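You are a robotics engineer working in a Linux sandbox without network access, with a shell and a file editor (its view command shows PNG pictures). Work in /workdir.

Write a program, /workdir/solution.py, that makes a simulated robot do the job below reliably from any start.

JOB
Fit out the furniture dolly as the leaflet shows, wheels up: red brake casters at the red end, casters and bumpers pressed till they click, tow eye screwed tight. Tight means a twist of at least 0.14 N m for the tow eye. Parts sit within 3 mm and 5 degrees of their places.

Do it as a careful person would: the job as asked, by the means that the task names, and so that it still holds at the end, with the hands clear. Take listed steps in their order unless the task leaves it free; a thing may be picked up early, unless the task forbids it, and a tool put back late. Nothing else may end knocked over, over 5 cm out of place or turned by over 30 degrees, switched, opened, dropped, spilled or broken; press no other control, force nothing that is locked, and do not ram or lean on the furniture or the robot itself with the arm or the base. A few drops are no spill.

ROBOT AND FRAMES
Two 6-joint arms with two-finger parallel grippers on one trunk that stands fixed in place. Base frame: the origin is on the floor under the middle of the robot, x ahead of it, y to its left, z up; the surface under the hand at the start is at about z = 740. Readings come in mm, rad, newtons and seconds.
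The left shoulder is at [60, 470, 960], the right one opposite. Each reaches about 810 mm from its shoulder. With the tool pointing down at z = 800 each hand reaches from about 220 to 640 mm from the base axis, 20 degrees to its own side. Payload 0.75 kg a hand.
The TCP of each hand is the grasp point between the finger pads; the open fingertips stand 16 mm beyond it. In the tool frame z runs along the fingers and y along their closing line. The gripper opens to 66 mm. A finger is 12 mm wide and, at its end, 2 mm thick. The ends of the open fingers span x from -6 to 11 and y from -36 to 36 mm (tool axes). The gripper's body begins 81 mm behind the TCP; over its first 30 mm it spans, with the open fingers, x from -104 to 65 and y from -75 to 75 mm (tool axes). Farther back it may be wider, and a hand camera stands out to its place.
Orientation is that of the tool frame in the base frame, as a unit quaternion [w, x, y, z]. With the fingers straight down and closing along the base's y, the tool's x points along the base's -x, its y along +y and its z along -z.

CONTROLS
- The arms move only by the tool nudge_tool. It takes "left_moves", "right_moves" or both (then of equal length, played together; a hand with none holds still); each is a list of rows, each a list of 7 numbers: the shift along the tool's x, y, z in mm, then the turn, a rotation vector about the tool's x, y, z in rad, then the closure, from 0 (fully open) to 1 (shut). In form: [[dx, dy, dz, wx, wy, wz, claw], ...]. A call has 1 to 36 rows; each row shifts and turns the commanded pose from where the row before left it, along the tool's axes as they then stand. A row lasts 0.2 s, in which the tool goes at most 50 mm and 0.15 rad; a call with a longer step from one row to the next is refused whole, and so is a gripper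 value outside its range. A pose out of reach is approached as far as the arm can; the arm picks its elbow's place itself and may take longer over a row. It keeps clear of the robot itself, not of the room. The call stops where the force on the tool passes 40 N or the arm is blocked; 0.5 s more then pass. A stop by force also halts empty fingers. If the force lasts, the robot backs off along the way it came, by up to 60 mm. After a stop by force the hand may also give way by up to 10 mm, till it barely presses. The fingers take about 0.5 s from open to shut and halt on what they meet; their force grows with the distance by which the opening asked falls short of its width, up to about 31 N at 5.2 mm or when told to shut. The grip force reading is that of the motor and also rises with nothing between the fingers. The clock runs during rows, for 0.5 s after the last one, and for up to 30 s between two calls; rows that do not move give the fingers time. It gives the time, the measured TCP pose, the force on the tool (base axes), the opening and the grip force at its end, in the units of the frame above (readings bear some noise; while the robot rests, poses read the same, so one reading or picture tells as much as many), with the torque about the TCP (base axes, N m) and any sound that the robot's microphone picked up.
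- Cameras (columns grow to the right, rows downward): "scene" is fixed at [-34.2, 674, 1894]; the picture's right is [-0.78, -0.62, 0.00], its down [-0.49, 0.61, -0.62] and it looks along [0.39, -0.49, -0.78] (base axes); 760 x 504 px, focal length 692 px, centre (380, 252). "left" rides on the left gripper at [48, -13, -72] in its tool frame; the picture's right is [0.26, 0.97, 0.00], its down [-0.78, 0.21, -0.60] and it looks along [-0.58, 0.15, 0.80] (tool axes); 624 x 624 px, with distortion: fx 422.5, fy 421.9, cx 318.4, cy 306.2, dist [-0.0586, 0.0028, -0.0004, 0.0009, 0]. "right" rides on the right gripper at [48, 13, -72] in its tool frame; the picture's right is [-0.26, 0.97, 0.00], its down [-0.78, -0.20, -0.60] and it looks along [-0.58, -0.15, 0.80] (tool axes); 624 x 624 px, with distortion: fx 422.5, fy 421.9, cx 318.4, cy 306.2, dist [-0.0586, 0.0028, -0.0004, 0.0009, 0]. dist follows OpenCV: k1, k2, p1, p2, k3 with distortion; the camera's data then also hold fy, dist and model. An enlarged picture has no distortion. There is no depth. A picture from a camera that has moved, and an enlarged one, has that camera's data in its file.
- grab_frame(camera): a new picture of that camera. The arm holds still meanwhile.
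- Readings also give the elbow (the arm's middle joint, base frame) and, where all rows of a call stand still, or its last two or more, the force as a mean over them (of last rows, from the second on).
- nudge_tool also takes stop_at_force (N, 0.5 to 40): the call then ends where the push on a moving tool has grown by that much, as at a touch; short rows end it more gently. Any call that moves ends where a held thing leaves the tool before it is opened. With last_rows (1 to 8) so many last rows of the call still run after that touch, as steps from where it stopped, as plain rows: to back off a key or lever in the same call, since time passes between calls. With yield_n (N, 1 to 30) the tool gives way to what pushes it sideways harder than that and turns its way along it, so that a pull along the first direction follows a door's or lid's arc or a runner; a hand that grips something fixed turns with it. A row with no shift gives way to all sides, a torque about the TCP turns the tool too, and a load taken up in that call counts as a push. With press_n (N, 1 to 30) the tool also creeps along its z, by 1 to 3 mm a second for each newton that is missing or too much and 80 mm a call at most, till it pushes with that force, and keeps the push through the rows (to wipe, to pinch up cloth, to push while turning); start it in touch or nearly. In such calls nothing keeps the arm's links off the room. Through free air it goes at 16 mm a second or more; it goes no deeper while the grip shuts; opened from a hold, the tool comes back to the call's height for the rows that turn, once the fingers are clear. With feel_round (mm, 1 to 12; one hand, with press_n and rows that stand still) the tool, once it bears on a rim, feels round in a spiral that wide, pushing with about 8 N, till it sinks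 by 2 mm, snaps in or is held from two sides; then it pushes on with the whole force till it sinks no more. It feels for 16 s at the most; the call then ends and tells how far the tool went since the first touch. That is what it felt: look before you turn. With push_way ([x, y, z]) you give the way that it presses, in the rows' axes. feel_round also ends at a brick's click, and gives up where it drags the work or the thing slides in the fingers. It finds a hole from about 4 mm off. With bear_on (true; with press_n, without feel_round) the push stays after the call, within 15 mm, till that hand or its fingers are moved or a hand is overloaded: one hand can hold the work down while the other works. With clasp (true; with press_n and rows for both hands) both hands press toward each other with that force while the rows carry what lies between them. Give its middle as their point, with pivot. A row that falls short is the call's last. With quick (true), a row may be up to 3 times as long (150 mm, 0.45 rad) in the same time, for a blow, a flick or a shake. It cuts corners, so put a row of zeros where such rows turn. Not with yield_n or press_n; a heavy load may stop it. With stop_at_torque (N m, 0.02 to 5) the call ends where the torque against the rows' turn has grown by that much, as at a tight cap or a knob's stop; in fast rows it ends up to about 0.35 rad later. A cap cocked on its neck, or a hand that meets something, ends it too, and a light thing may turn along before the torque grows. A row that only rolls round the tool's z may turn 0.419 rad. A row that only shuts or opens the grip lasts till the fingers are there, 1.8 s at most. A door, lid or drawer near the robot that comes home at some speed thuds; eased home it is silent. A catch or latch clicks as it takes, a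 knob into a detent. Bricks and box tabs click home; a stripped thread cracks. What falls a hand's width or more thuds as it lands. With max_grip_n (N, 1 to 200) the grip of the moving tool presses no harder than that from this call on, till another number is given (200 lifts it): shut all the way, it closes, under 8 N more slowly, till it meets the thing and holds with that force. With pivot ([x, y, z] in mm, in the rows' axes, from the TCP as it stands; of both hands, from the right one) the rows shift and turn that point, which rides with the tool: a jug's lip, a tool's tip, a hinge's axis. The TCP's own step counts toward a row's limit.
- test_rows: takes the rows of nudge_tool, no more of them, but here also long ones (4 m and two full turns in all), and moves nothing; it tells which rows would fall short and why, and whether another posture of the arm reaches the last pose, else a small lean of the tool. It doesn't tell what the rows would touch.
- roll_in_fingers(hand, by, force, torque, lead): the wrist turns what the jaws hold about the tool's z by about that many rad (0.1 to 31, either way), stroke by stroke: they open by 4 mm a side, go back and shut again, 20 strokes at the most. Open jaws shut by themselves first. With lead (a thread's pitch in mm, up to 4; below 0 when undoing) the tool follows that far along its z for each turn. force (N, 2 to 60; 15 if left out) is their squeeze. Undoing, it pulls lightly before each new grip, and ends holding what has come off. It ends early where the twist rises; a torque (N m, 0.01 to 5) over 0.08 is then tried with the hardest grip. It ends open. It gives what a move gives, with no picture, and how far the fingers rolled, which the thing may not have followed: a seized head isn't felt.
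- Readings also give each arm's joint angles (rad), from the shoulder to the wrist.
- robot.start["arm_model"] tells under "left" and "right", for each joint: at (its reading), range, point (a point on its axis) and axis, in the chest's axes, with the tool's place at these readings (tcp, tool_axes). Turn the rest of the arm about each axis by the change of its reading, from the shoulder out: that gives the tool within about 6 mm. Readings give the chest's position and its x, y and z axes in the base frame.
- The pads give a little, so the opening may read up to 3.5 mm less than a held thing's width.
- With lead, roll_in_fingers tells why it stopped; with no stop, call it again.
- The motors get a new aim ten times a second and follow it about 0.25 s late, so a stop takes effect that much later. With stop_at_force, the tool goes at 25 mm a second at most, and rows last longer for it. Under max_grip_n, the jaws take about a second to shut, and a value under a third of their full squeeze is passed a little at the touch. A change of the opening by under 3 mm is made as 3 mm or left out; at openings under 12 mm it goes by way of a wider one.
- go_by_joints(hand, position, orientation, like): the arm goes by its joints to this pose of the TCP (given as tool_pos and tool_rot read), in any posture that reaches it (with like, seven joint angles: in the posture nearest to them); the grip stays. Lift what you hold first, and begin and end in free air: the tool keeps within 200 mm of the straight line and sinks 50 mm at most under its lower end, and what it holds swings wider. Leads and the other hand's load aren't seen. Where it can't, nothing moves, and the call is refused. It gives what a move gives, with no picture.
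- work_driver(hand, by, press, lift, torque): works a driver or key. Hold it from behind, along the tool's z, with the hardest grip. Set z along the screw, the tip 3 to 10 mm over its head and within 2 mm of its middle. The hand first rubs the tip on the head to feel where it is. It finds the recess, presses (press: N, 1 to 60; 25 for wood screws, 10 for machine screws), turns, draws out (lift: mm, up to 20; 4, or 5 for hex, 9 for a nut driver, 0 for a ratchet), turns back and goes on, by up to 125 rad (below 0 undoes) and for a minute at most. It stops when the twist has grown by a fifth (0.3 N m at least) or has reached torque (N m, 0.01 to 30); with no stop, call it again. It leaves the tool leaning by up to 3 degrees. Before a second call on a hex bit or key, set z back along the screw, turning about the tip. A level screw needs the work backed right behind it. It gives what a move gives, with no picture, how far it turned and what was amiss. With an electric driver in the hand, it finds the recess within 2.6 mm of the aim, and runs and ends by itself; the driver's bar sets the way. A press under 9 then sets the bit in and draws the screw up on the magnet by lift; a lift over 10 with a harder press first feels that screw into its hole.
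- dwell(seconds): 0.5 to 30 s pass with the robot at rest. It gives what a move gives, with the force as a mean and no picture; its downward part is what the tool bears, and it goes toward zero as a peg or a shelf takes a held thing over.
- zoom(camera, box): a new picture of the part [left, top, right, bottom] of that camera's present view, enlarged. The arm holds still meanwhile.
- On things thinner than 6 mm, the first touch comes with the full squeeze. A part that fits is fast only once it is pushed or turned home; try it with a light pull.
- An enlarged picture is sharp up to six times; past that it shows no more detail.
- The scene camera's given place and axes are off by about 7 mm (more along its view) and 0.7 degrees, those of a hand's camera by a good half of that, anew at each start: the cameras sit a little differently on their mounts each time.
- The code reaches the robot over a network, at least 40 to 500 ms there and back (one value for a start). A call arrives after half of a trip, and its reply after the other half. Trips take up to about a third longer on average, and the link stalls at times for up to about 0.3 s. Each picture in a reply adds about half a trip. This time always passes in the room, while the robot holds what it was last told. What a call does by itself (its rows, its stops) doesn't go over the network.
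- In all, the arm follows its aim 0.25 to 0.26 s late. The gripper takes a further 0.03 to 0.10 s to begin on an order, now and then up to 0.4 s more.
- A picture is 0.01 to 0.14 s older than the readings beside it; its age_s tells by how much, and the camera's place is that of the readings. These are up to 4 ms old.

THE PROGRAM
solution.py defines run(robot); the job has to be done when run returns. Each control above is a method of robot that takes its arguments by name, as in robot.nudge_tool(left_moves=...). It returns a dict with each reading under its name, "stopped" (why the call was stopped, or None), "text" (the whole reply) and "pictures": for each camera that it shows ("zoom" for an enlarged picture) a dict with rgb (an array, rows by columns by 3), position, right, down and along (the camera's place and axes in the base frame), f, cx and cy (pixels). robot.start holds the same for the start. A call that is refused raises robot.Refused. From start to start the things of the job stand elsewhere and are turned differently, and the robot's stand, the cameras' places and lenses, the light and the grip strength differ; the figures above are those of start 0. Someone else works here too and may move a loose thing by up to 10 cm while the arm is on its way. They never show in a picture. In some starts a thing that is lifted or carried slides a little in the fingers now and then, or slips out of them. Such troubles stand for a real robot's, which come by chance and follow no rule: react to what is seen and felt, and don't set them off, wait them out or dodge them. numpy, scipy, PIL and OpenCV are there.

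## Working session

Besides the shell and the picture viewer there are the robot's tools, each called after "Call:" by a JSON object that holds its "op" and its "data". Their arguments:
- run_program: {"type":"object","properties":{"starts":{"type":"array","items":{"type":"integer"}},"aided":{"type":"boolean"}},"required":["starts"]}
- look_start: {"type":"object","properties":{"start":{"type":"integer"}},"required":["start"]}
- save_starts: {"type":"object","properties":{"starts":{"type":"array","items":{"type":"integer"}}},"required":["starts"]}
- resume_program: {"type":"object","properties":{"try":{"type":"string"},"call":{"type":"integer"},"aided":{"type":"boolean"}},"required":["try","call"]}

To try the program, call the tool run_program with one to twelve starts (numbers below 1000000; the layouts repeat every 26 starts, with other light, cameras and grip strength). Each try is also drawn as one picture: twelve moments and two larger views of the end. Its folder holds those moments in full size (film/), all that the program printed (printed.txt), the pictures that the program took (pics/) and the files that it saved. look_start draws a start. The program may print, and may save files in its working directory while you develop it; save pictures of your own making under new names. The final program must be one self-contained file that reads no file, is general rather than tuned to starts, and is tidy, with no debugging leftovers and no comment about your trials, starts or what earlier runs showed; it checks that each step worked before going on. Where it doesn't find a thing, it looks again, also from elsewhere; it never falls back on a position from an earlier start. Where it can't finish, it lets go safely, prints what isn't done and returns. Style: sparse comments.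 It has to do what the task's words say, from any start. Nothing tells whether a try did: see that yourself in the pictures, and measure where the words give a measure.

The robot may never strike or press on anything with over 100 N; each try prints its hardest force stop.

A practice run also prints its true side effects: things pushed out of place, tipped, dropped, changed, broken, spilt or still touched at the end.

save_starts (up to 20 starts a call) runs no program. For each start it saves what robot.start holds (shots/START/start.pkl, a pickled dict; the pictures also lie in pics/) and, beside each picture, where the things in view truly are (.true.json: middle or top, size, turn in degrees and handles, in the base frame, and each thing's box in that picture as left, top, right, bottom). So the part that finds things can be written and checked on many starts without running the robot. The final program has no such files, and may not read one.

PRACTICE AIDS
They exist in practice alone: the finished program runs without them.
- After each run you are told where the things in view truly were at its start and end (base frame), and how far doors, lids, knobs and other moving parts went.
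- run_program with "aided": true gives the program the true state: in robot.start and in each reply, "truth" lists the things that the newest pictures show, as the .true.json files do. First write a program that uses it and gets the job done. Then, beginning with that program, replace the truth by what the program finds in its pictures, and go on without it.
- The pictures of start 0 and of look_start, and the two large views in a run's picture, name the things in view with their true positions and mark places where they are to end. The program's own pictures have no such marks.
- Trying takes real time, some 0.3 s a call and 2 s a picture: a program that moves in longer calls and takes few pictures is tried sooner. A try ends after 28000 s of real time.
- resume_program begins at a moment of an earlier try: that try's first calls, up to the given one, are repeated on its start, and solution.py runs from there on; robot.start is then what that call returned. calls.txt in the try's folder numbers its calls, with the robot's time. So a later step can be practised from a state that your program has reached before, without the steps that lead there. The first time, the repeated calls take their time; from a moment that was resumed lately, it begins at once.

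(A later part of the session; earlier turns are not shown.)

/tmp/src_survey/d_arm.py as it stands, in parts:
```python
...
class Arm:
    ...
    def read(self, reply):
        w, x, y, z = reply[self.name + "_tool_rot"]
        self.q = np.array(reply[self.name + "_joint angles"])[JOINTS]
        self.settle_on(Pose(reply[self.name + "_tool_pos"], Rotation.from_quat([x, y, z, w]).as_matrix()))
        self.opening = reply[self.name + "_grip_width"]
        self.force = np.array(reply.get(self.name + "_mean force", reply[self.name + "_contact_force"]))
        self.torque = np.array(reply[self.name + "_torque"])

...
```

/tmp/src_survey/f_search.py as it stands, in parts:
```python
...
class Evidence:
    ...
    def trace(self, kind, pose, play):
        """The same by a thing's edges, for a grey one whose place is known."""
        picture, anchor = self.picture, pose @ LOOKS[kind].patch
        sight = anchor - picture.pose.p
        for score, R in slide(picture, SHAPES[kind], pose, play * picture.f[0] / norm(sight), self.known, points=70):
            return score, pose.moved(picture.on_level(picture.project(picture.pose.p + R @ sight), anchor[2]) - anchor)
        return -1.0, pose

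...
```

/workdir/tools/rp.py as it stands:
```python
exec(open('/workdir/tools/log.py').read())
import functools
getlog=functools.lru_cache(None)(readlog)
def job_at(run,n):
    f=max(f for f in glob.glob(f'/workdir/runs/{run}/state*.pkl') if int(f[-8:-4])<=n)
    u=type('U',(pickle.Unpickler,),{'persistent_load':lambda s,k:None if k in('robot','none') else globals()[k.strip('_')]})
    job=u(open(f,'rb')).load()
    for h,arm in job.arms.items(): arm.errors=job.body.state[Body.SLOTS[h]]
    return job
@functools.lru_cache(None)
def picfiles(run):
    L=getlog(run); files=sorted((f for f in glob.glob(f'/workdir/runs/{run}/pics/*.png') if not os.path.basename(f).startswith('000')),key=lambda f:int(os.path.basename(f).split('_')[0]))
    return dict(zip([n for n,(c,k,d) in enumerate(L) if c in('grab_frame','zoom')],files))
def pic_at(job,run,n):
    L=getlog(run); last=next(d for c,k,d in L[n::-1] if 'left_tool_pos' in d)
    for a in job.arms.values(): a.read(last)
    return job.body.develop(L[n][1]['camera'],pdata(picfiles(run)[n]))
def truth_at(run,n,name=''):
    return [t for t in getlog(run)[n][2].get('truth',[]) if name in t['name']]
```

```bash
cd /workdir; awk '$1>=293 && $1<=340' runs/018_start30/trace.txt | cut -c1-125 | head -60; echo ...;  awk '$1>=472 && $1<=560' runs/018_start30/trace.txt | grep -v "3[0-9]deg true"| cut -c1-125 | head -90; cat tools/log.py
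```

```text
 293  659    . frame 0.89/461 moved [ 0.3 -0.3 -0.4] 0deg true[-2, -3, 0]/0
 293  659    . bushing 0.90/136 moved [0.  0.2 0.3] 1deg true[-2, -3, 0]/0
 293  659    . bushing 0.90/136 moved [-0.   0.3 -7.6] 1deg true[-2, -3, 0]/0
 293  659    . bushing 0.24/35 moved [-0.9  1.  -3.2] 1deg true[-1, -4, -13]/0
 293  659   sits L bushing(399,134,41|-138/0) seat[125, -82] = 0.4
 293  659  drop_in = True
 293  659  === fill bushing cpu 64
 293  659  cheapest seat[125, 82] = (0.8 bushing(549,380,14|82/79))
 293  659  take bushing(549,380,14|82/79) True
 293  659   first  = (0.8 left grip42)
 295  665   . bushing block 1.00/358 moved [-2.7  1.5  0.2] 0deg true[0, -4, 1]/0
 295  665   . bushing 0.77/91 moved [ 0.6  2.8 -0.8] 7deg true[0, -5, -2]/79
 295  665   . bushing 0.79/59 moved [-0.  -0.8  0.5] 3deg true[-1, -5, -2]/79
 295  665   first  = (0.8 left grip42)
 297  668   . bushing 0.79/127 moved [-0.2 -0.2 -0.7] 1deg true[0, -4, -1]/79
 301  673   trim 3 [-3.5 -0.5 -1.6] -> [-0.6  0.8  0.5]
 302  675   grip [26.4]
 304  676   . bushing 0.75/114 moved [0.3 0.2 0.2] 1deg true[-1, -3, 0]/79
 304  676  next left = (0.8 goal (238,99,41|62/0) None)
 304  676  drop_in L (238,99,41|62/0) seat[125, 82]
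 304  676   stand_in L (238,99,41|62/0)
 304  676    enter L (238,99,41|62/0)
 304  676     approach L (238,99,41|62/0) 33.0
 306  682      . frame 0.92/640 moved [ 0.2 -0.6  2.2] 0deg true[-2, -3, -2]/0
 306  682      . bushing 0.83/120 moved [ 0.4  0.6 -0.1] 2deg true[-2, -2, 0]/4
 308  684     . frame 0.87/521 moved [ 0.1 -0.8  0.5] 0deg true[-2, -2, 0]/0
 308  684     . bushing 0.80/115 moved [-0.6 -0.9  0.4] 0deg true[-1, -1, -1]/1
 309  687     lower to 33.0 f0: rad 1.7 tan -0.7 h 34.8 0.2deg F [ 0.9 -3.1  3.3] open 26.4
 310  689     lower to 33.0 f0: rad -2.5 tan 1.8 h 32.7 0.5deg F [-1.2  3.5  2.5] open 26.4
 311  691     lower to 23.2 f0: rad 1.7 tan -1.6 h 24.6 0.3deg F [ 0.1 -2.3  5.2] open 26.4
 312  692     lower to 20.8 f0: rad 1.8 tan -1.6 h 24.4 0.4deg F [-1.2 -4.2  8.4] open 26.4
 313  694     lower to 20.6 f2: rad 1.7 tan -1.7 h 23.6 0.4deg F [-1.  -4.2  9.1] open 26.4
 313  694     wriggle L (238,99,41|62/0)
 314  696     wriggle = (238,99,41|34/0)
 315  698     lower to 20.8 f0: rad -0.2 tan -1.7 h 22.0 0.2deg F [-1.  -3.4  3.2] open 26.4
 316  699     lower to 18.4 f0: rad -0.3 tan -1.5 h 21.8 0.2deg F [-1.2 -3.5  3.9] open 26.4
 317  700     lower to 18.2 f2: rad 0.1 tan -1.3 h 20.6 0.2deg F [-2.3  4.9  4.8] open 26.4
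 319  701     . frame 0.75/424 moved [ 0.1 -0.1 -0.7] 0deg true[-2, -3, 1]/0
 319  701     . bushing 0.81/135 moved [ 0.1  0.  -0.1] 2deg true[-1, -2, 0]/2
 320  704     lower to 33.0 f0: rad -0.1 tan 0.4 h 31.2 0.2deg F [-0.7  1.6  2.9] open 26.4
 321  706     lower to 33.0 f0: rad 0.1 tan -1.0 h 33.0 0.1deg F [ 0.5 -1.1  2.5] open 26.4
 322  706     . frame 0.84/513 moved [ 0.2 -0.   0.5] 0deg true[-2, -3, 0]/0
 322  706     . bushing 0.81/119 moved [-0.2 -0.3  0.1] 0deg true[-1, -2, -1]/0
 323  709     lower to 33.0 f0: rad 1.8 tan 0.1 h 34.7 0.3deg F [-1.9  6.3  2.7] open 26.4
 324  711     lower to 33.0 f0: rad 0.3 tan 0.5 h 32.6 0.2deg F [ 0.  -1.8  3.2] open 26.4
 325  713     lower to 23.1 f0: rad -1.3 tan 0.6 h 24.0 0.2deg F [-1.1  3.1  5.8] open 26.0
 326  714     lower to 20.2 f0: rad -0.9 tan 0.5 h 23.6 0.2deg F [-1.   3.2  7.7] open 26.0
 327  716     lower to 19.8 f2: rad -0.7 tan 0.5 h 23.4 0.3deg F [-0.8  2.6  8.1] open 26.0
 327  716     wriggle L (238,99,41|62/0)
 328  718     wriggle = (238,99,41|34/0)
 329  720     lower to 22.5 f0: rad -0.3 tan -0.2 h 24.6 0.0deg F [-0.3 -1.9  2.6] open 26.0
 330  721     lower to 20.8 f0: rad -0.6 tan 0.2 h 23.3 0.0deg F [-0.6  0.6  3.4] open 26.0
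 331  722     lower to 19.6 f2: rad -0.6 tan 0.3 h 23.4 0.1deg F [0.  0.7 4.2] open 26.0
 333  723     . frame 0.74/427 moved [ 0.1 -0.1 -0.3] 0deg true[-2, -3, 0]/0
 333  723     . bushing 0.85/144 moved [-0.  -0.  -0.1] 5deg true[-1, -2, -1]/5
 334  726     lower to 33.0 f0: rad 1.3 tan -0.7 h 33.2 0.3deg F [-0.1 -0.4  3.2] open 26.0
 335  728     lower to 33.0 f0: rad 0.4 tan -0.7 h 32.9 0.4deg F [ 0.1 -0.9  2.9] open 26.0
 336  728     . frame 0.81/511 moved [0.1 0.3 0.4] 0deg true[-2, -3, 0]/0
 336  728     . bushing 0.81/120 moved [-0.2 -0.4  0. ] 0deg true[-1, -2, -1]/1
 337  731     lower to 33.0 f0: rad 0.4 tan -1.2 h 32.2 0.2deg F [-2.4 11.7  3. ] open 26.0
...
 472  955  === fill bushing cpu 71
 472  955  cheapest seat[125, 82] = (0.8 bushing(549,380,13|84/80))
 472  955  take bushing(549,380,13|84/80) True
 472  955   first  = (0.8 left grip42)
 474  956   . bushing block 1.00/341 moved [-0.1  0.8 -1.3] 0deg true[0, -5, 2]/0
 474  956   . bushing 0.79/74 moved [ 0.6  0.3 -0.4] 2deg true[-1, -5, 0]/79
 474  956   . bushing 0.79/73 moved [-0.  -0.  -0.2] 0deg true[-1, -5, 0]/79
 474  956   first  = (0.8 left grip42)
 476  960   . bushing 0.82/132 moved [-0.5 -0.5 -0.7] 1deg true[0, -4, 1]/79
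 477  962   trim 0 [-0.6  0.9  0.7] -> [-0.6  0.9  0.7]
 478  963   grip [26.4]
 480  965   . bushing 0.75/114 moved [ 0.3  0.1 -1.1] 1deg true[0, -5, 1]/79
 480  965  next left = (0.8 goal (239,99,41|62/0) None)
 480  965  drop_in L (239,99,41|62/0) seat[125, 82]
 480  965   stand_in L (239,99,41|62/0)
 480  965    enter L (239,99,41|62/0)
 480  965     approach L (239,99,41|62/0) 33.0
 482  970      . frame 0.92/633 moved [-0.1  0.2  0.5] 0deg true[-2, -3, -1]/0
 482  970      . bushing 0.82/126 moved [0.2 0.2 0.1] 1deg true[-2, -2, -1]/3
 484  973     . frame 0.84/509 moved [ 0.2 -0.8 -0.1] 0deg true[-2, -2, 0]/0
 484  973     . bushing 0.78/115 moved [-0.4 -0.7  0.2] 0deg true[-1, -1, -1]/0
 485  975     lower to 33.0 f0: rad -1.0 tan -0.6 h 34.4 0.4deg F [ 0.7 -2.6  3.1] open 26.4
 486  977     lower to 33.0 f0: rad -0.9 tan -1.6 h 33.3 0.1deg F [-1.9  7.4  2.6] open 26.4
 487  979     lower to 23.2 f0: rad -0.8 tan 0.2 h 28.7 0.4deg F [-0.8 -4.  10.7] open 26.4
 488  981     lower to 24.9 f0: rad -0.1 tan -0.4 h 26.9 0.5deg F [-1.9  6.8  7.1] open 26.4
 489  982     lower to 23.0 f0: rad -0.0 tan -0.8 h 25.9 0.4deg F [-1.9  3.2  4.2] open 26.4
 490  983     lower to 22.1 f2: rad -0.6 tan -0.7 h 24.0 0.2deg F [-2.3  5.5  7. ] open 26.4
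 491  985     lower to 20.2 f0: rad -0.6 tan -0.8 h 24.0 0.1deg F [-2.6  8.3  7.4] open 26.4
 492  986     lower to 20.2 f2: rad -0.4 tan -0.7 h 23.7 0.1deg F [-2.7  8.2  8.5] open 26.4
 492  986     wriggle L (239,99,41|62/0)
 493  989     wriggle = (239,99,41|34/0)
 494  990     lower to 22.7 f0: rad -0.6 tan -0.8 h 24.6 0.5deg F [-2.4  4.1  3.4] open 26.4
 495  991     lower to 20.9 f0: rad -0.6 tan -0.5 h 22.3 0.2deg F [-2.1  6.   3.5] open 26.4
 496  993     lower to 18.6 f0: rad -0.5 tan -0.6 h 22.1 0.2deg F [-1.9  5.6  3.5] open 26.4
 497  994     lower to 18.4 f2: rad -0.4 tan -0.6 h 22.0 0.2deg F [-2.2  5.7  3.7] open 26.4
 499  995     . frame 0.77/440 moved [ 0.3  0.8 -1.6] 0deg true[-2, -4, 2]/0
 499  995     . bushing 0.87/138 moved [ 0.  -0.1 -0. ] 4deg true[-1, -2, -1]/4
 500  998     lower to 33.0 f0: rad -1.0 tan -0.3 h 30.8 0.3deg F [-0.6  0.4  3.1] open 26.0
 501 1000     lower to 33.0 f0: rad 1.3 tan -0.3 h 32.1 0.4deg F [-1.8  5.3  2. ] open 26.0
 502 1000     . frame 0.83/526 moved [0.2 0.4 0.5] 0deg true[-2, -3, 0]/0
 502 1000     . bushing 0.80/117 moved [-0.3 -0.5  0.1] 0deg true[-1, -1, -1]/1
 503 1003     lower to 33.0 f0: rad 0.6 tan 1.1 h 34.9 0.2deg F [-2.5  8.3  2.7] open 26.0
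 504 1004     lower to 33.0 f0: rad 1.4 tan -1.5 h 33.8 0.3deg F [-1.2  7.4  2.9] open 26.0
 505 1007     lower to 23.0 f0: rad -2.1 tan 0.6 h 28.8 0.4deg F [-3.   7.1 12.4] open 26.0
 506 1008     lower to 24.9 f0: rad -1.4 tan 0.4 h 28.8 0.2deg F [-3.9 11.7  8.5] open 26.0
 507 1010     lower to 24.8 f2: rad -0.7 tan 0.5 h 28.8 0.2deg F [-3.9 12.3 11.1] open 26.0
 508 1013     stir: rad 1.0 tan -1.8 h 24.8 0.2deg F [-0.   1.4  2.6] open 26.0
 509 1014     lower to 20.9 f0: rad 0.9 tan -1.8 h 24.7 0.2deg F [-0.9 -2.4  6.9] open 26.0
 510 1015     lower to 20.8 f2: rad 0.9 tan -1.7 h 24.8 0.2deg F [ 0.2 -4.8  7.1] open 26.0
 510 1015     wriggle L (238,99,41|62/0)
 511 1018     wriggle = (238,99,41|34/0)
 512 1020     lower to 26.6 f0: rad -0.0 tan -1.5 h 31.1 0.3deg F [  0.5 -10.6  -4.5] open 26.0
 513 1021     lower to 27.3 f2: rad -0.9 tan -0.6 h 30.2 0.3deg F [ 0.3 -3.9  1.7] open 26.0
 515 1022     . frame 0.67/392 moved [0.2 0.1 0. ] 0deg true[-2, -3, 0]/0
 515 1022     . bushing 0.86/140 moved [ 0.3  0.2 -0.1] 0deg true[0, -3, -1]/0
 516 1025     lower to 33.0 f0: rad 3.5 tan -3.0 h 31.6 0.6deg F [ 0.2 -3.3  3.1] open 26.0
 517 1027     lower to 33.0 f0: rad 0.1 tan 1.6 h 32.3 0.4deg F [-0.4 -0.   2.9] open 26.0
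 518 1027     . frame 0.80/523 moved [-0.2  0.1  0.1] 0deg true[-2, -3, 0]/0
 518 1027     . bushing 0.79/118 moved [-0.2 -0.4  0.1] 0deg true[-1, -1, -1]/1
 519 1029     lower to 33.0 f0: rad 0.1 tan 0.5 h 33.5 0.1deg F [0.4 0.  3.2] open 26.0
 520 1031     lower to 33.0 f0: rad 0.6 tan -0.7 h 33.8 0.3deg F [ 0.3 -1.8  3.2] open 26.0
 521 1034     lower to 23.0 f0: rad 0.4 tan -0.8 h 28.8 0.5deg F [-0.7  0.1  9.7] open 26.0
 522 1035     lower to 24.8 f0: rad 0.5 tan -0.5 h 28.8 0.5deg F [-2.4  0.4  9.8] open 26.0
 523 1036     lower to 24.8 f2: rad 0.6 tan -0.5 h 28.8 0.4deg F [-3.   8.4 11.2] open 26.0
 524 1040     stir: rad -1.6 tan 0.5 h 28.9 1.1deg F [-0.4  5.5  8.4] open 26.0
 525 1041     lower to 24.9 f0: rad -1.6 tan 0.5 h 28.9 1.1deg F [-1.7  3.   9.9] open 26.0
 526 1043     lower to 24.9 f2: rad -1.5 tan 0.6 h 28.8 1.0deg F [-2.4  1.2 12.4] open 26.0
 528 1044     . frame 0.80/485 moved [ 0.1 -0.1 -0. ] 0deg true[-2, -3, 0]/0
 528 1044     . bushing 0.76/109 moved [ 0.5  0.8 -0.2] 0deg true[-2, -2, -1]/1
 529 1046     lower to 33.0 f0: rad -2.1 tan -0.7 h 33.1 0.3deg F [ 0.3 -0.4  3.2] open 26.0
 530 1048     lower to 33.0 f0: rad -0.3 tan 1.6 h 34.1 0.1deg F [-0.1 -1.4  3.3] open 26.0
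 531 1048     . frame 0.80/496 moved [-0.  -0.3  0.3] 0deg true[-2, -3, 0]/0
 531 1048     . bushing 0.79/117 moved [-0.5 -0.7  0.2] 0deg true[-1, -1, -1]/0
 532 1051     lower to 33.0 f0: rad 1.0 tan -2.1 h 32.1 0.3deg F [-1.7 10.2  2.2] open 26.0
 533 1053     lower to 33.0 f0: rad -0.8 tan 0.1 h 31.8 0.3deg F [-0.6  1.7  2.7] open 26.0
 534 1055     lower to 23.0 f0: rad -0.1 tan -0.1 h 27.7 0.1deg F [-2.   3.  10.6] open 26.0
 535 1056     lower to 23.8 f0: rad 0.9 tan 0.1 h 24.7 0.2deg F [-0.9  0.7  5.1] open 26.0
 536 1057     lower to 20.8 f0: rad 0.9 tan 0.1 h 24.5 0.2deg F [-1.3  0.6  6.3] open 26.0
 537 1059     lower to 20.6 f2: rad 0.9 tan 0.1 h 24.5 0.2deg F [-0.6  0.7  7.5] open 26.0
 537 1059     wriggle L (237,99,41|62/0)
 538 1062     wriggle = (237,99,41|34/0)
 539 1063     lower to 27.0 f0: rad 1.4 tan -0.1 h 30.6 0.5deg F [ 0.5 -5.   0.5] open 26.0
 540 1064     lower to 26.8 f2: rad -0.0 tan -0.3 h 29.6 0.2deg F [-0.4  0.7  2.3] open 26.0
 542 1065     . frame 0.65/381 moved [ 0.7  0.2 -0.2] 0deg true[-3, -3, 0]/0
 542 1065     . bushing 0.86/140 moved [ 0.3  0.2 -0.1] 0deg true[-1, -2, -1]/1
 543 1069     lower to 33.0 f0: rad 1.0 tan -1.1 h 29.6 0.3deg F [-0.6  2.   3. ] open 26.0
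 544 1070     lower to 33.0 f0: rad 0.4 tan 0.2 h 31.9 0.4deg F [ 0.1 -1.8  1.6] open 26.0
 545 1070     . frame 0.79/505 moved [0.2 0.  0.4] 0deg true[-2, -3, 0]/0
 545 1070     . bushing 0.80/118 moved [-0.2 -0.4  0.1] 0deg true[-1, -1, -1]/0
 546 1072     lower to 33.0 f0: rad 0.2 tan -1.4 h 33.0 0.3deg F [-2.1  9.7  2.3] open 26.0
exec(open('/workdir/tools/dev.py').read())
def readlog(run):
    L=[];f=open(f'/workdir/runs/{run}/log.pkl','rb')
    while True:
        try: L.append(pickle.load(f))
        except EOFError: return L
def start_of(run,L):
    s=dict(L[0][2]); s['pictures']={c:pdata(f'/workdir/runs/{run}/pics/000_{c}') for c in ('scene','left','right')}; return s
def pictures_of(run,L):
    """[(file, camera, last readings, reply)] of all pictures taken by grab_frame/zoom"""
    files=sorted(f for f in glob.glob(f'/workdir/runs/{run}/pics/*.png') if not os.path.basename(f).startswith('000')); out=[]; last=L[0][2]; k=0
    for name,kw,d in L[1:]:
        if 'left_tool_pos' in d: last=d
        if name in('grab_frame','zoom'): out.append((files[k],kw['camera'],last,d)); k+=1
    return out
def body_of(run,L):
    class R: start=start_of(run,L)
    return Body(R)
```

```bash
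cd /workdir; cat > /tmp/q1.py <<'E'
exec(open('/workdir/tools/rp.py').read())
run='018_start30'
L=getlog(run)
last=None
for n in range(290,975):
    if L[n][0]=='grab_frame':
        T=[t for t in L[n][2].get('truth',[]) if 'caster bushing' in t['name'] and np.hypot(t['centre'][0]-238,t['centre'][1]-97)<12]
        F=[t for t in L[n][2].get('truth',[]) if 'dolly' in t['name']]
        if T:
            d={k:v for k,v in T[0].items() if k not in('name','box','size','handles')}
            s=str(d)
            print(n,s, {k:v for k,v in F[0].items() if k in('centre','yaw','turn_deg','turn')} if F and last is None else '')
            last=s
E
python3 /tmp/q1.py | awk 'NR<=14 || NR%4==0' | cut -c1-200; cat exp/e9.py
```

```text
308 {'centre': [237.0, 96.0, 807.0], 'yaw': 9.0, 'tilt': 1, 'foot_top_z': [787.0, 826.0]} {'centre': [343.0, -9.0, 760.0], 'yaw': 102.0}
319 {'centre': [237.0, 97.0, 813.0], 'yaw': -18.0, 'tilt': 2, 'foot_top_z': [793.0, 832.0]} 
322 {'centre': [236.0, 96.0, 804.0], 'yaw': 10.0, 'tilt': 0, 'foot_top_z': [785.0, 823.0]} 
333 {'centre': [238.0, 96.0, 815.0], 'yaw': -16.0, 'tilt': 5, 'foot_top_z': [794.0, 836.0]} 
336 {'centre': [238.0, 96.0, 804.0], 'yaw': 12.0, 'tilt': 1, 'foot_top_z': [785.0, 823.0]} 
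346 {'centre': [237.0, 95.0, 810.0], 'yaw': 12.0, 'tilt': 1, 'foot_top_z': [790.0, 829.0]} 
356 {'centre': [235.0, 94.0, 809.0], 'yaw': 13.0, 'tilt': 1, 'foot_top_z': [789.0, 828.0]} 
359 {'centre': [237.0, 100.0, 805.0], 'yaw': 13.0, 'tilt': 0, 'foot_top_z': [786.0, 824.0]} 
369 {'centre': [236.0, 99.0, 811.0], 'yaw': 14.0, 'tilt': 0, 'foot_top_z': [792.0, 830.0]} 
379 {'centre': [239.0, 94.0, 816.0], 'yaw': 14.0, 'tilt': 1, 'foot_top_z': [796.0, 835.0]} 
389 {'centre': [237.0, 97.0, 811.0], 'yaw': 15.0, 'tilt': 1, 'foot_top_z': [792.0, 830.0]} 
399 {'centre': [241.0, 95.0, 809.0], 'yaw': 14.0, 'tilt': 1, 'foot_top_z': [790.0, 828.0]} 
402 {'centre': [234.0, 95.0, 804.0], 'yaw': 15.0, 'tilt': 1, 'foot_top_z': [785.0, 823.0]} 
412 {'centre': [234.0, 97.0, 813.0], 'yaw': 15.0, 'tilt': 0, 'foot_top_z': [794.0, 832.0]} 
425 {'centre': [237.0, 95.0, 804.0], 'yaw': 15.0, 'tilt': 0, 'foot_top_z': [785.0, 823.0]} 
451 {'centre': [241.0, 95.0, 805.0], 'yaw': 16.0, 'tilt': 0, 'foot_top_z': [786.0, 824.0]} 
515 {'centre': [238.0, 96.0, 817.0], 'yaw': -15.0, 'tilt': 0, 'foot_top_z': [798.0, 836.0]} 
542 {'centre': [237.0, 98.0, 817.0], 'yaw': -14.0, 'tilt': 1, 'foot_top_z': [798.0, 836.0]} 
568 {'centre': [239.0, 94.0, 817.0], 'yaw': -14.0, 'tilt': 1, 'foot_top_z': [797.0, 836.0]} 
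594 {'centre': [243.0, 100.0, 809.0], 'yaw': 14.0, 'tilt': 0, 'foot_top_z': [790.0, 828.0]} 
623 {'centre': [241.0, 105.0, 810.0], 'yaw': 15.0, 'tilt': 1, 'foot_top_z': [790.0, 829.0]} 
649 {'centre': [238.0, 104.0, 814.0], 'yaw': 16.0, 'tilt': 0, 'foot_top_z': [795.0, 833.0]} 
704 {'centre': [240.0, 98.0, 805.0], 'yaw': 10.0, 'tilt': 0, 'foot_top_z': [786.0, 825.0]} 
737 {'centre': [248.0, 98.0, 816.0], 'yaw': -16.0, 'tilt': 3, 'foot_top_z': [796.0, 836.0]} 


# ================================================================ experiment: eye and bushing insertion
RNG = np.random.default_rng(int(abs(_time.time()) * 1000) % 100000)
def truth_of(self, arm, name, near):
    pic = self.body.photo(arm.name)
    T = [t for t in SPY.truth if t['name'] == name]
    t = min(T, key=lambda t: norm(near - t['centre'])) if T else {}
    return pic, t
def show(self, arm, goal, tag):
    thing = self.carried(arm.name); name, c = _TRUE[thing.kind]
    pic, t = truth_of(self, arm, name, self.held_pose(arm) @ c)
    LOG('X', tag, 'true', t.get('centre'), 'tilt', t.get('tilt', 0), 'model', self.held_pose(arm) @ c)
    return t
_screw = Job.screw_in
def screw_in(self, arm, goal, seat):
    body = self.body
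    goal = min(spun(goal, 5), key=lambda pose: abs(arm.solve(self.hold_at(arm, pose))[5] * arm.signs[5] + 2.6))
    hole, above = Hole(self.world, goal), EYE_SHANK + HOVER
    self.approach(arm, hole, above)
    for k in range(9):
        offset = vec(0, 0) if k < 2 else RNG.normal(0, 1.5, 2)
        out = unit((goal.p - arm.shoulder)[:2]); LOG('X eye trial offset rad %.1f tan %.1f' % (offset @ out, offset @ (-out[1], out[0])))
        goal = self.line_up(arm, hole, above, offset)
        self.lower(arm, goal, EYE_SHANK - 6, rise=RISE); show(self, arm, goal, 'peck')
        for _ in range(2): height = self.push_along(arm, goal, arm.rolled(2.7), 2); LOG('turned', tip_text(self, arm, goal))
        show(self, arm, goal, 'turned')
        goal = flat(*goal.p[:2], self.held_pose(arm).yaw, goal.p[2])
        caught = self.lower(arm, goal, height + 4, -3) < height + 4
        show(self, arm, goal, 'caught' if caught else 'free')
        if caught:
            for _ in range(2): height = self.push_along(arm, goal, arm.rolled(-2.82), -1)
            goal = flat(*goal.p[:2], self.held_pose(arm).yaw, goal.p[2])
            if height < 12 and self.lower(arm, goal, height + 4, -3) < height + 4:
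                LOG('X still caught'); thing = self.loads.pop(arm.name)[0]; body.grip(52, arm); self.world.settle(thing, goal.moved(EZ * 7))
                body.follow({arm: [arm.tool.moved(EZ * 14)]}); return self.tighten(arm, thing, seat)
        body.follow({arm: [self.hold_at(arm, pose.moved(EZ * (above + 4))) for pose in (goal, hole.pose)]})
    return _screw(self, arm, hole.pose, seat)
Job.screw_in = screw_in
def bushing_trial(self, arm, goal):
    thing, hole, entry, body = self.carried(arm.name), Hole(self.world, goal), SHANK, self.body
    LOG('X bushing', brief(arm), brief(self.loads[arm.name][1]), 'span %.0f' % arm.angles(self.hold_at(arm, goal).R, self.hold_at(arm, goal).p)[1])
    self.approach(arm, hole, entry + HOVER)
    for k in range(7):
        offset = vec(0, 0) if k in (0, 4, 6) else RNG.normal(0, 1.6, 2)
        out = unit((goal.p - arm.shoulder)[:2]); LOG('X trial offset rad %.1f tan %.1f' % (offset @ out, offset @ (-out[1], out[0])))
        goal = self.line_up(arm, hole, entry + HOVER, offset)
        height = self.lower(arm, goal, entry - 8, rise=RISE); t = show(self, arm, goal, 'peck')
        release = False
        if entry - 6 < height < entry + 1:
            if height < entry - 2.5 and RNG.random() < 0.35: release = True
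            else:
                for radius in (1.5, 2.5):
                    if entry - 6 < height: height = self.stir(arm, goal, radius, 2); show(self, arm, goal, 'stir')
        if not release and height < entry - 6 and k >= 3:
            goal = goal.moved((self.held_pose(arm).p - goal.p) * (1, 1, 0))
            if RNG.random() < 0.6: self.feel_down(arm, goal, 2); show(self, arm, goal, 'down')
            release = True
        if release:
            self.let_go(arm, hole.pose)
            pic, t = truth_of(self, arm, 'caster bushing', goal.p)
            LOG('X released', t.get('centre'), 'tilt', t.get('tilt', 0), 'hole', hole.pose.p)
            return t
        body.follow({arm: [self.hold_at(arm, goal.moved(EZ * (entry + HOVER + 4)))]})
    raise Trouble('no entry')
def work(self):
    self.survey()
    for _ in range(4):
        if self.steps[1][0].thing: break
        try: self.fill_one(self.steps[1])
        except Trouble as trouble: self.recover(trouble)
    seats, thing = list(self.steps[2]), None
    while SPY.t < END and seats:
        try:
            if thing is None or thing not in self.world.loose('bushing'):
                thing = min((self.cheapest(seat) for seat in seats), key=lambda c: c[0])[1]
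            options = [(Route(self.world, thing, seat.goals(self.body.frame)).first()[0] + RNG.random() * 3, k) for k, seat in enumerate(seats)
                       if all(norm(o.pose.p - self.body.frame @ seat.point) > 20 for o in self.world.of('bushing') if o is not thing)]
            seat = seats[min(options)[1]]
            t = self.bring(thing, lambda: seat.goals(self.body.frame), lambda arm, goal: bushing_trial(self, arm, goal))
            if not t or t['centre'][2] > 774:
                arm = min(self.arms.values(), key=lambda arm: norm(arm.tool.p - thing.pose.p))
                LOG('X sits', self.sits(arm, thing, seat))
                if t and t.get('tilt', 0) < 15:
                    self.push_down(arm, thing, vec(0, 0, FLANGE + t['centre'][2] - 772), 3)
                    pic, t = truth_of(self, arm, 'caster bushing', thing.pose.p); LOG('X pushed', t.get('centre'), 'tilt', t.get('tilt', 0))
                if not t or t['centre'][2] > 774: seats.remove(seat); thing.fitted = True; thing = None
        except Trouble as trouble: self.recover(trouble)
END = 1350
Job.work = work
```

```bash
cd /workdir; sed -n 1,32p runs/018_start26/trace.txt | grep -v "^.\{10\} *\. " | cut -c1-150; cat > /tmp/q2.py <<'E'
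exec(open('/workdir/tools/rp.py').read())
run='018_start26'
L=getlog(run)
for n in range(126,137):
    c,k,d=L[n]
    print(n,c,d.get('t'),d.get('left_tool_pos'),d.get('left_contact_force'),d.get('left_grip_width'),d.get('heard'), len(k.get('left_moves',[])), [ (t['centre'],t.get('tilt')) for t in d.get('truth',[]) if 'caster bushing' in t['name']][:2])
E
python3 /tmp/q2.py; python3 - <<'E'
import re,glob,collections,numpy as np
for f in sorted(glob.glob('/workdir/runs/018*/trace.txt')):
    v=[float(m[1]) for m in re.finditer(r'lower to (?:33.0|35.0|22.0) f0:.*F \[.*?\s+(\S+)\s*\]',open(f).read())]
    if v: print(f[-18:],len(v),np.percentile(v,[0,10,50,90,100]))
E
ls runs/018_start26/film runs/018_start26/v01[23]*
```

```text
   0    0  survey 
   0    0   scene_views 
   5    8   scene_views = 
   5    8   find_frame  = True
  18   50  frame (534,12,0|-1/0) edges 253.5 400.5 missing [] cpu 65
  18   50     caster block(501,-223,-1|109/0)
  18   50     bushing block(485,268,-0|-90/0)
  18   50     bumper(322,258,-0|108/1)
  18   50     bushing(353,161,28|-1/0)
  18   50     bushing(360,332,28|-0/0)
  18   50     bushing(648,351,28|-0/0)
  18   50     eye(537,270,34|92/1)
  18   50     bumper(357,266,-0|107/1)
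  18   50     bushing(539,181,28|1/0)
  18   50     plain caster(710,-213,17|-121/93)
  18   50     brake caster(529,-176,33|18/0)
  18   50     plain caster(454,-208,32|22/2)
  18   50     tray(528,-425,-0|3/1)
  18   50     brake caster(551,-244,33|25/0)
  18   50  left [-0.9 -0.2 -0.1  3.6 -0.5 -0.6] [-2.3  2.2 -1.  -0.9 -2.3  1.4] [-0.1  0.1  0.1]
  18   50  right [-0.  -0.2  0.3  0.1 -0.9  1.3] [-3.  -2.  -0.9  1.6 -4.1  2.1] [0.2 0.1 0.1]
  18   50  === fill bumper cpu 65
126 grab_frame None None None None None 0 [([692.0, 365.0, 759.0], 0), ([398.0, 342.0, 759.0], 0)]
127 nudge_tool 327.3 [290.7, 329.9, 792.8] [2.3, -1.4, 4.1] 26.3 None 2 [([692.0, 365.0, 759.0], 0), ([398.0, 342.0, 759.0], 0)]
128 nudge_tool 328.6 [290.9, 330.7, 790.0] [-5.8, 3.6, 3.1] 26.3 None 3 [([692.0, 365.0, 759.0], 0), ([398.0, 342.0, 759.0], 0)]
129 nudge_tool 329.9 [292.0, 328.8, 787.1] [-3.5, 2.7, 3.3] 26.3 None 3 [([692.0, 365.0, 759.0], 0), ([398.0, 342.0, 759.0], 0)]
130 nudge_tool 331.2 [291.7, 329.6, 783.9] [-5.9, 2.9, 4.2] 26.3 None 3 [([692.0, 365.0, 759.0], 0), ([398.0, 342.0, 759.0], 0)]
131 nudge_tool 332.4 [292.8, 328.9, 782.8] [1.7, -0.2, 14.6] 26.3 None 3 [([692.0, 365.0, 759.0], 0), ([398.0, 342.0, 759.0], 0)]
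132 nudge_tool 333.7 [293.2, 328.9, 782.7] [0.9, 1.4, 19.9] 26.3 None 3 [([692.0, 365.0, 759.0], 0), ([398.0, 342.0, 759.0], 0)]
133 nudge_tool 335.7 [291.5, 328.8, 779.8] [2.0, -1.5, 4.1] 50.2 None 6 [([692.0, 365.0, 759.0], 0), ([398.0, 342.0, 759.0], 0)]
134 nudge_tool 337.2 [291.7, 330.3, 831.5] [-0.2, 1.8, -7.8] 50.2 thud, thud 3 [([692.0, 365.0, 759.0], 0), ([398.0, 342.0, 759.0], 0)]
135 nudge_tool 340.6 [458.0, 82.4, 817.1] [1.6, -2.4, 3.5] 66.1 None 14 [([692.0, 365.0, 759.0], 0), ([398.0, 342.0, 759.0], 0)]
136 grab_frame None None None None None 0 [([692.0, 365.0, 759.0], 0), ([398.0, 342.0, 759.0], 0)]
_start26/trace.txt 4 [2.2  2.32 2.7  2.8  2.8 ]
_start29/trace.txt 80 [-5.1   1.3   2.65  3.3   4.  ]
_start30/trace.txt 179 [-19.7    2.08   2.9    3.2    4.8 ]
_start31/trace.txt 4 [-5.4  -3.33  2.2   2.97  3.  ]
_start32/trace.txt 22 [0.8  1.72 2.5  3.38 3.5 ]
_start34/trace.txt 2 [2.8  2.81 2.85 2.89 2.9 ]
runs/018_start26/v0123.jpg
runs/018_start26/v0126.jpg
runs/018_start26/v0136.jpg

runs/018_start26/film:
00_0s.png
01_44s.png
02_129s.png
03_195s.png
04_298s.png
05_451s.png
06_681s.png
07_881s.png
08_1071s.png
09_1214s.png
10_1349s.png
11_1615s.png
```

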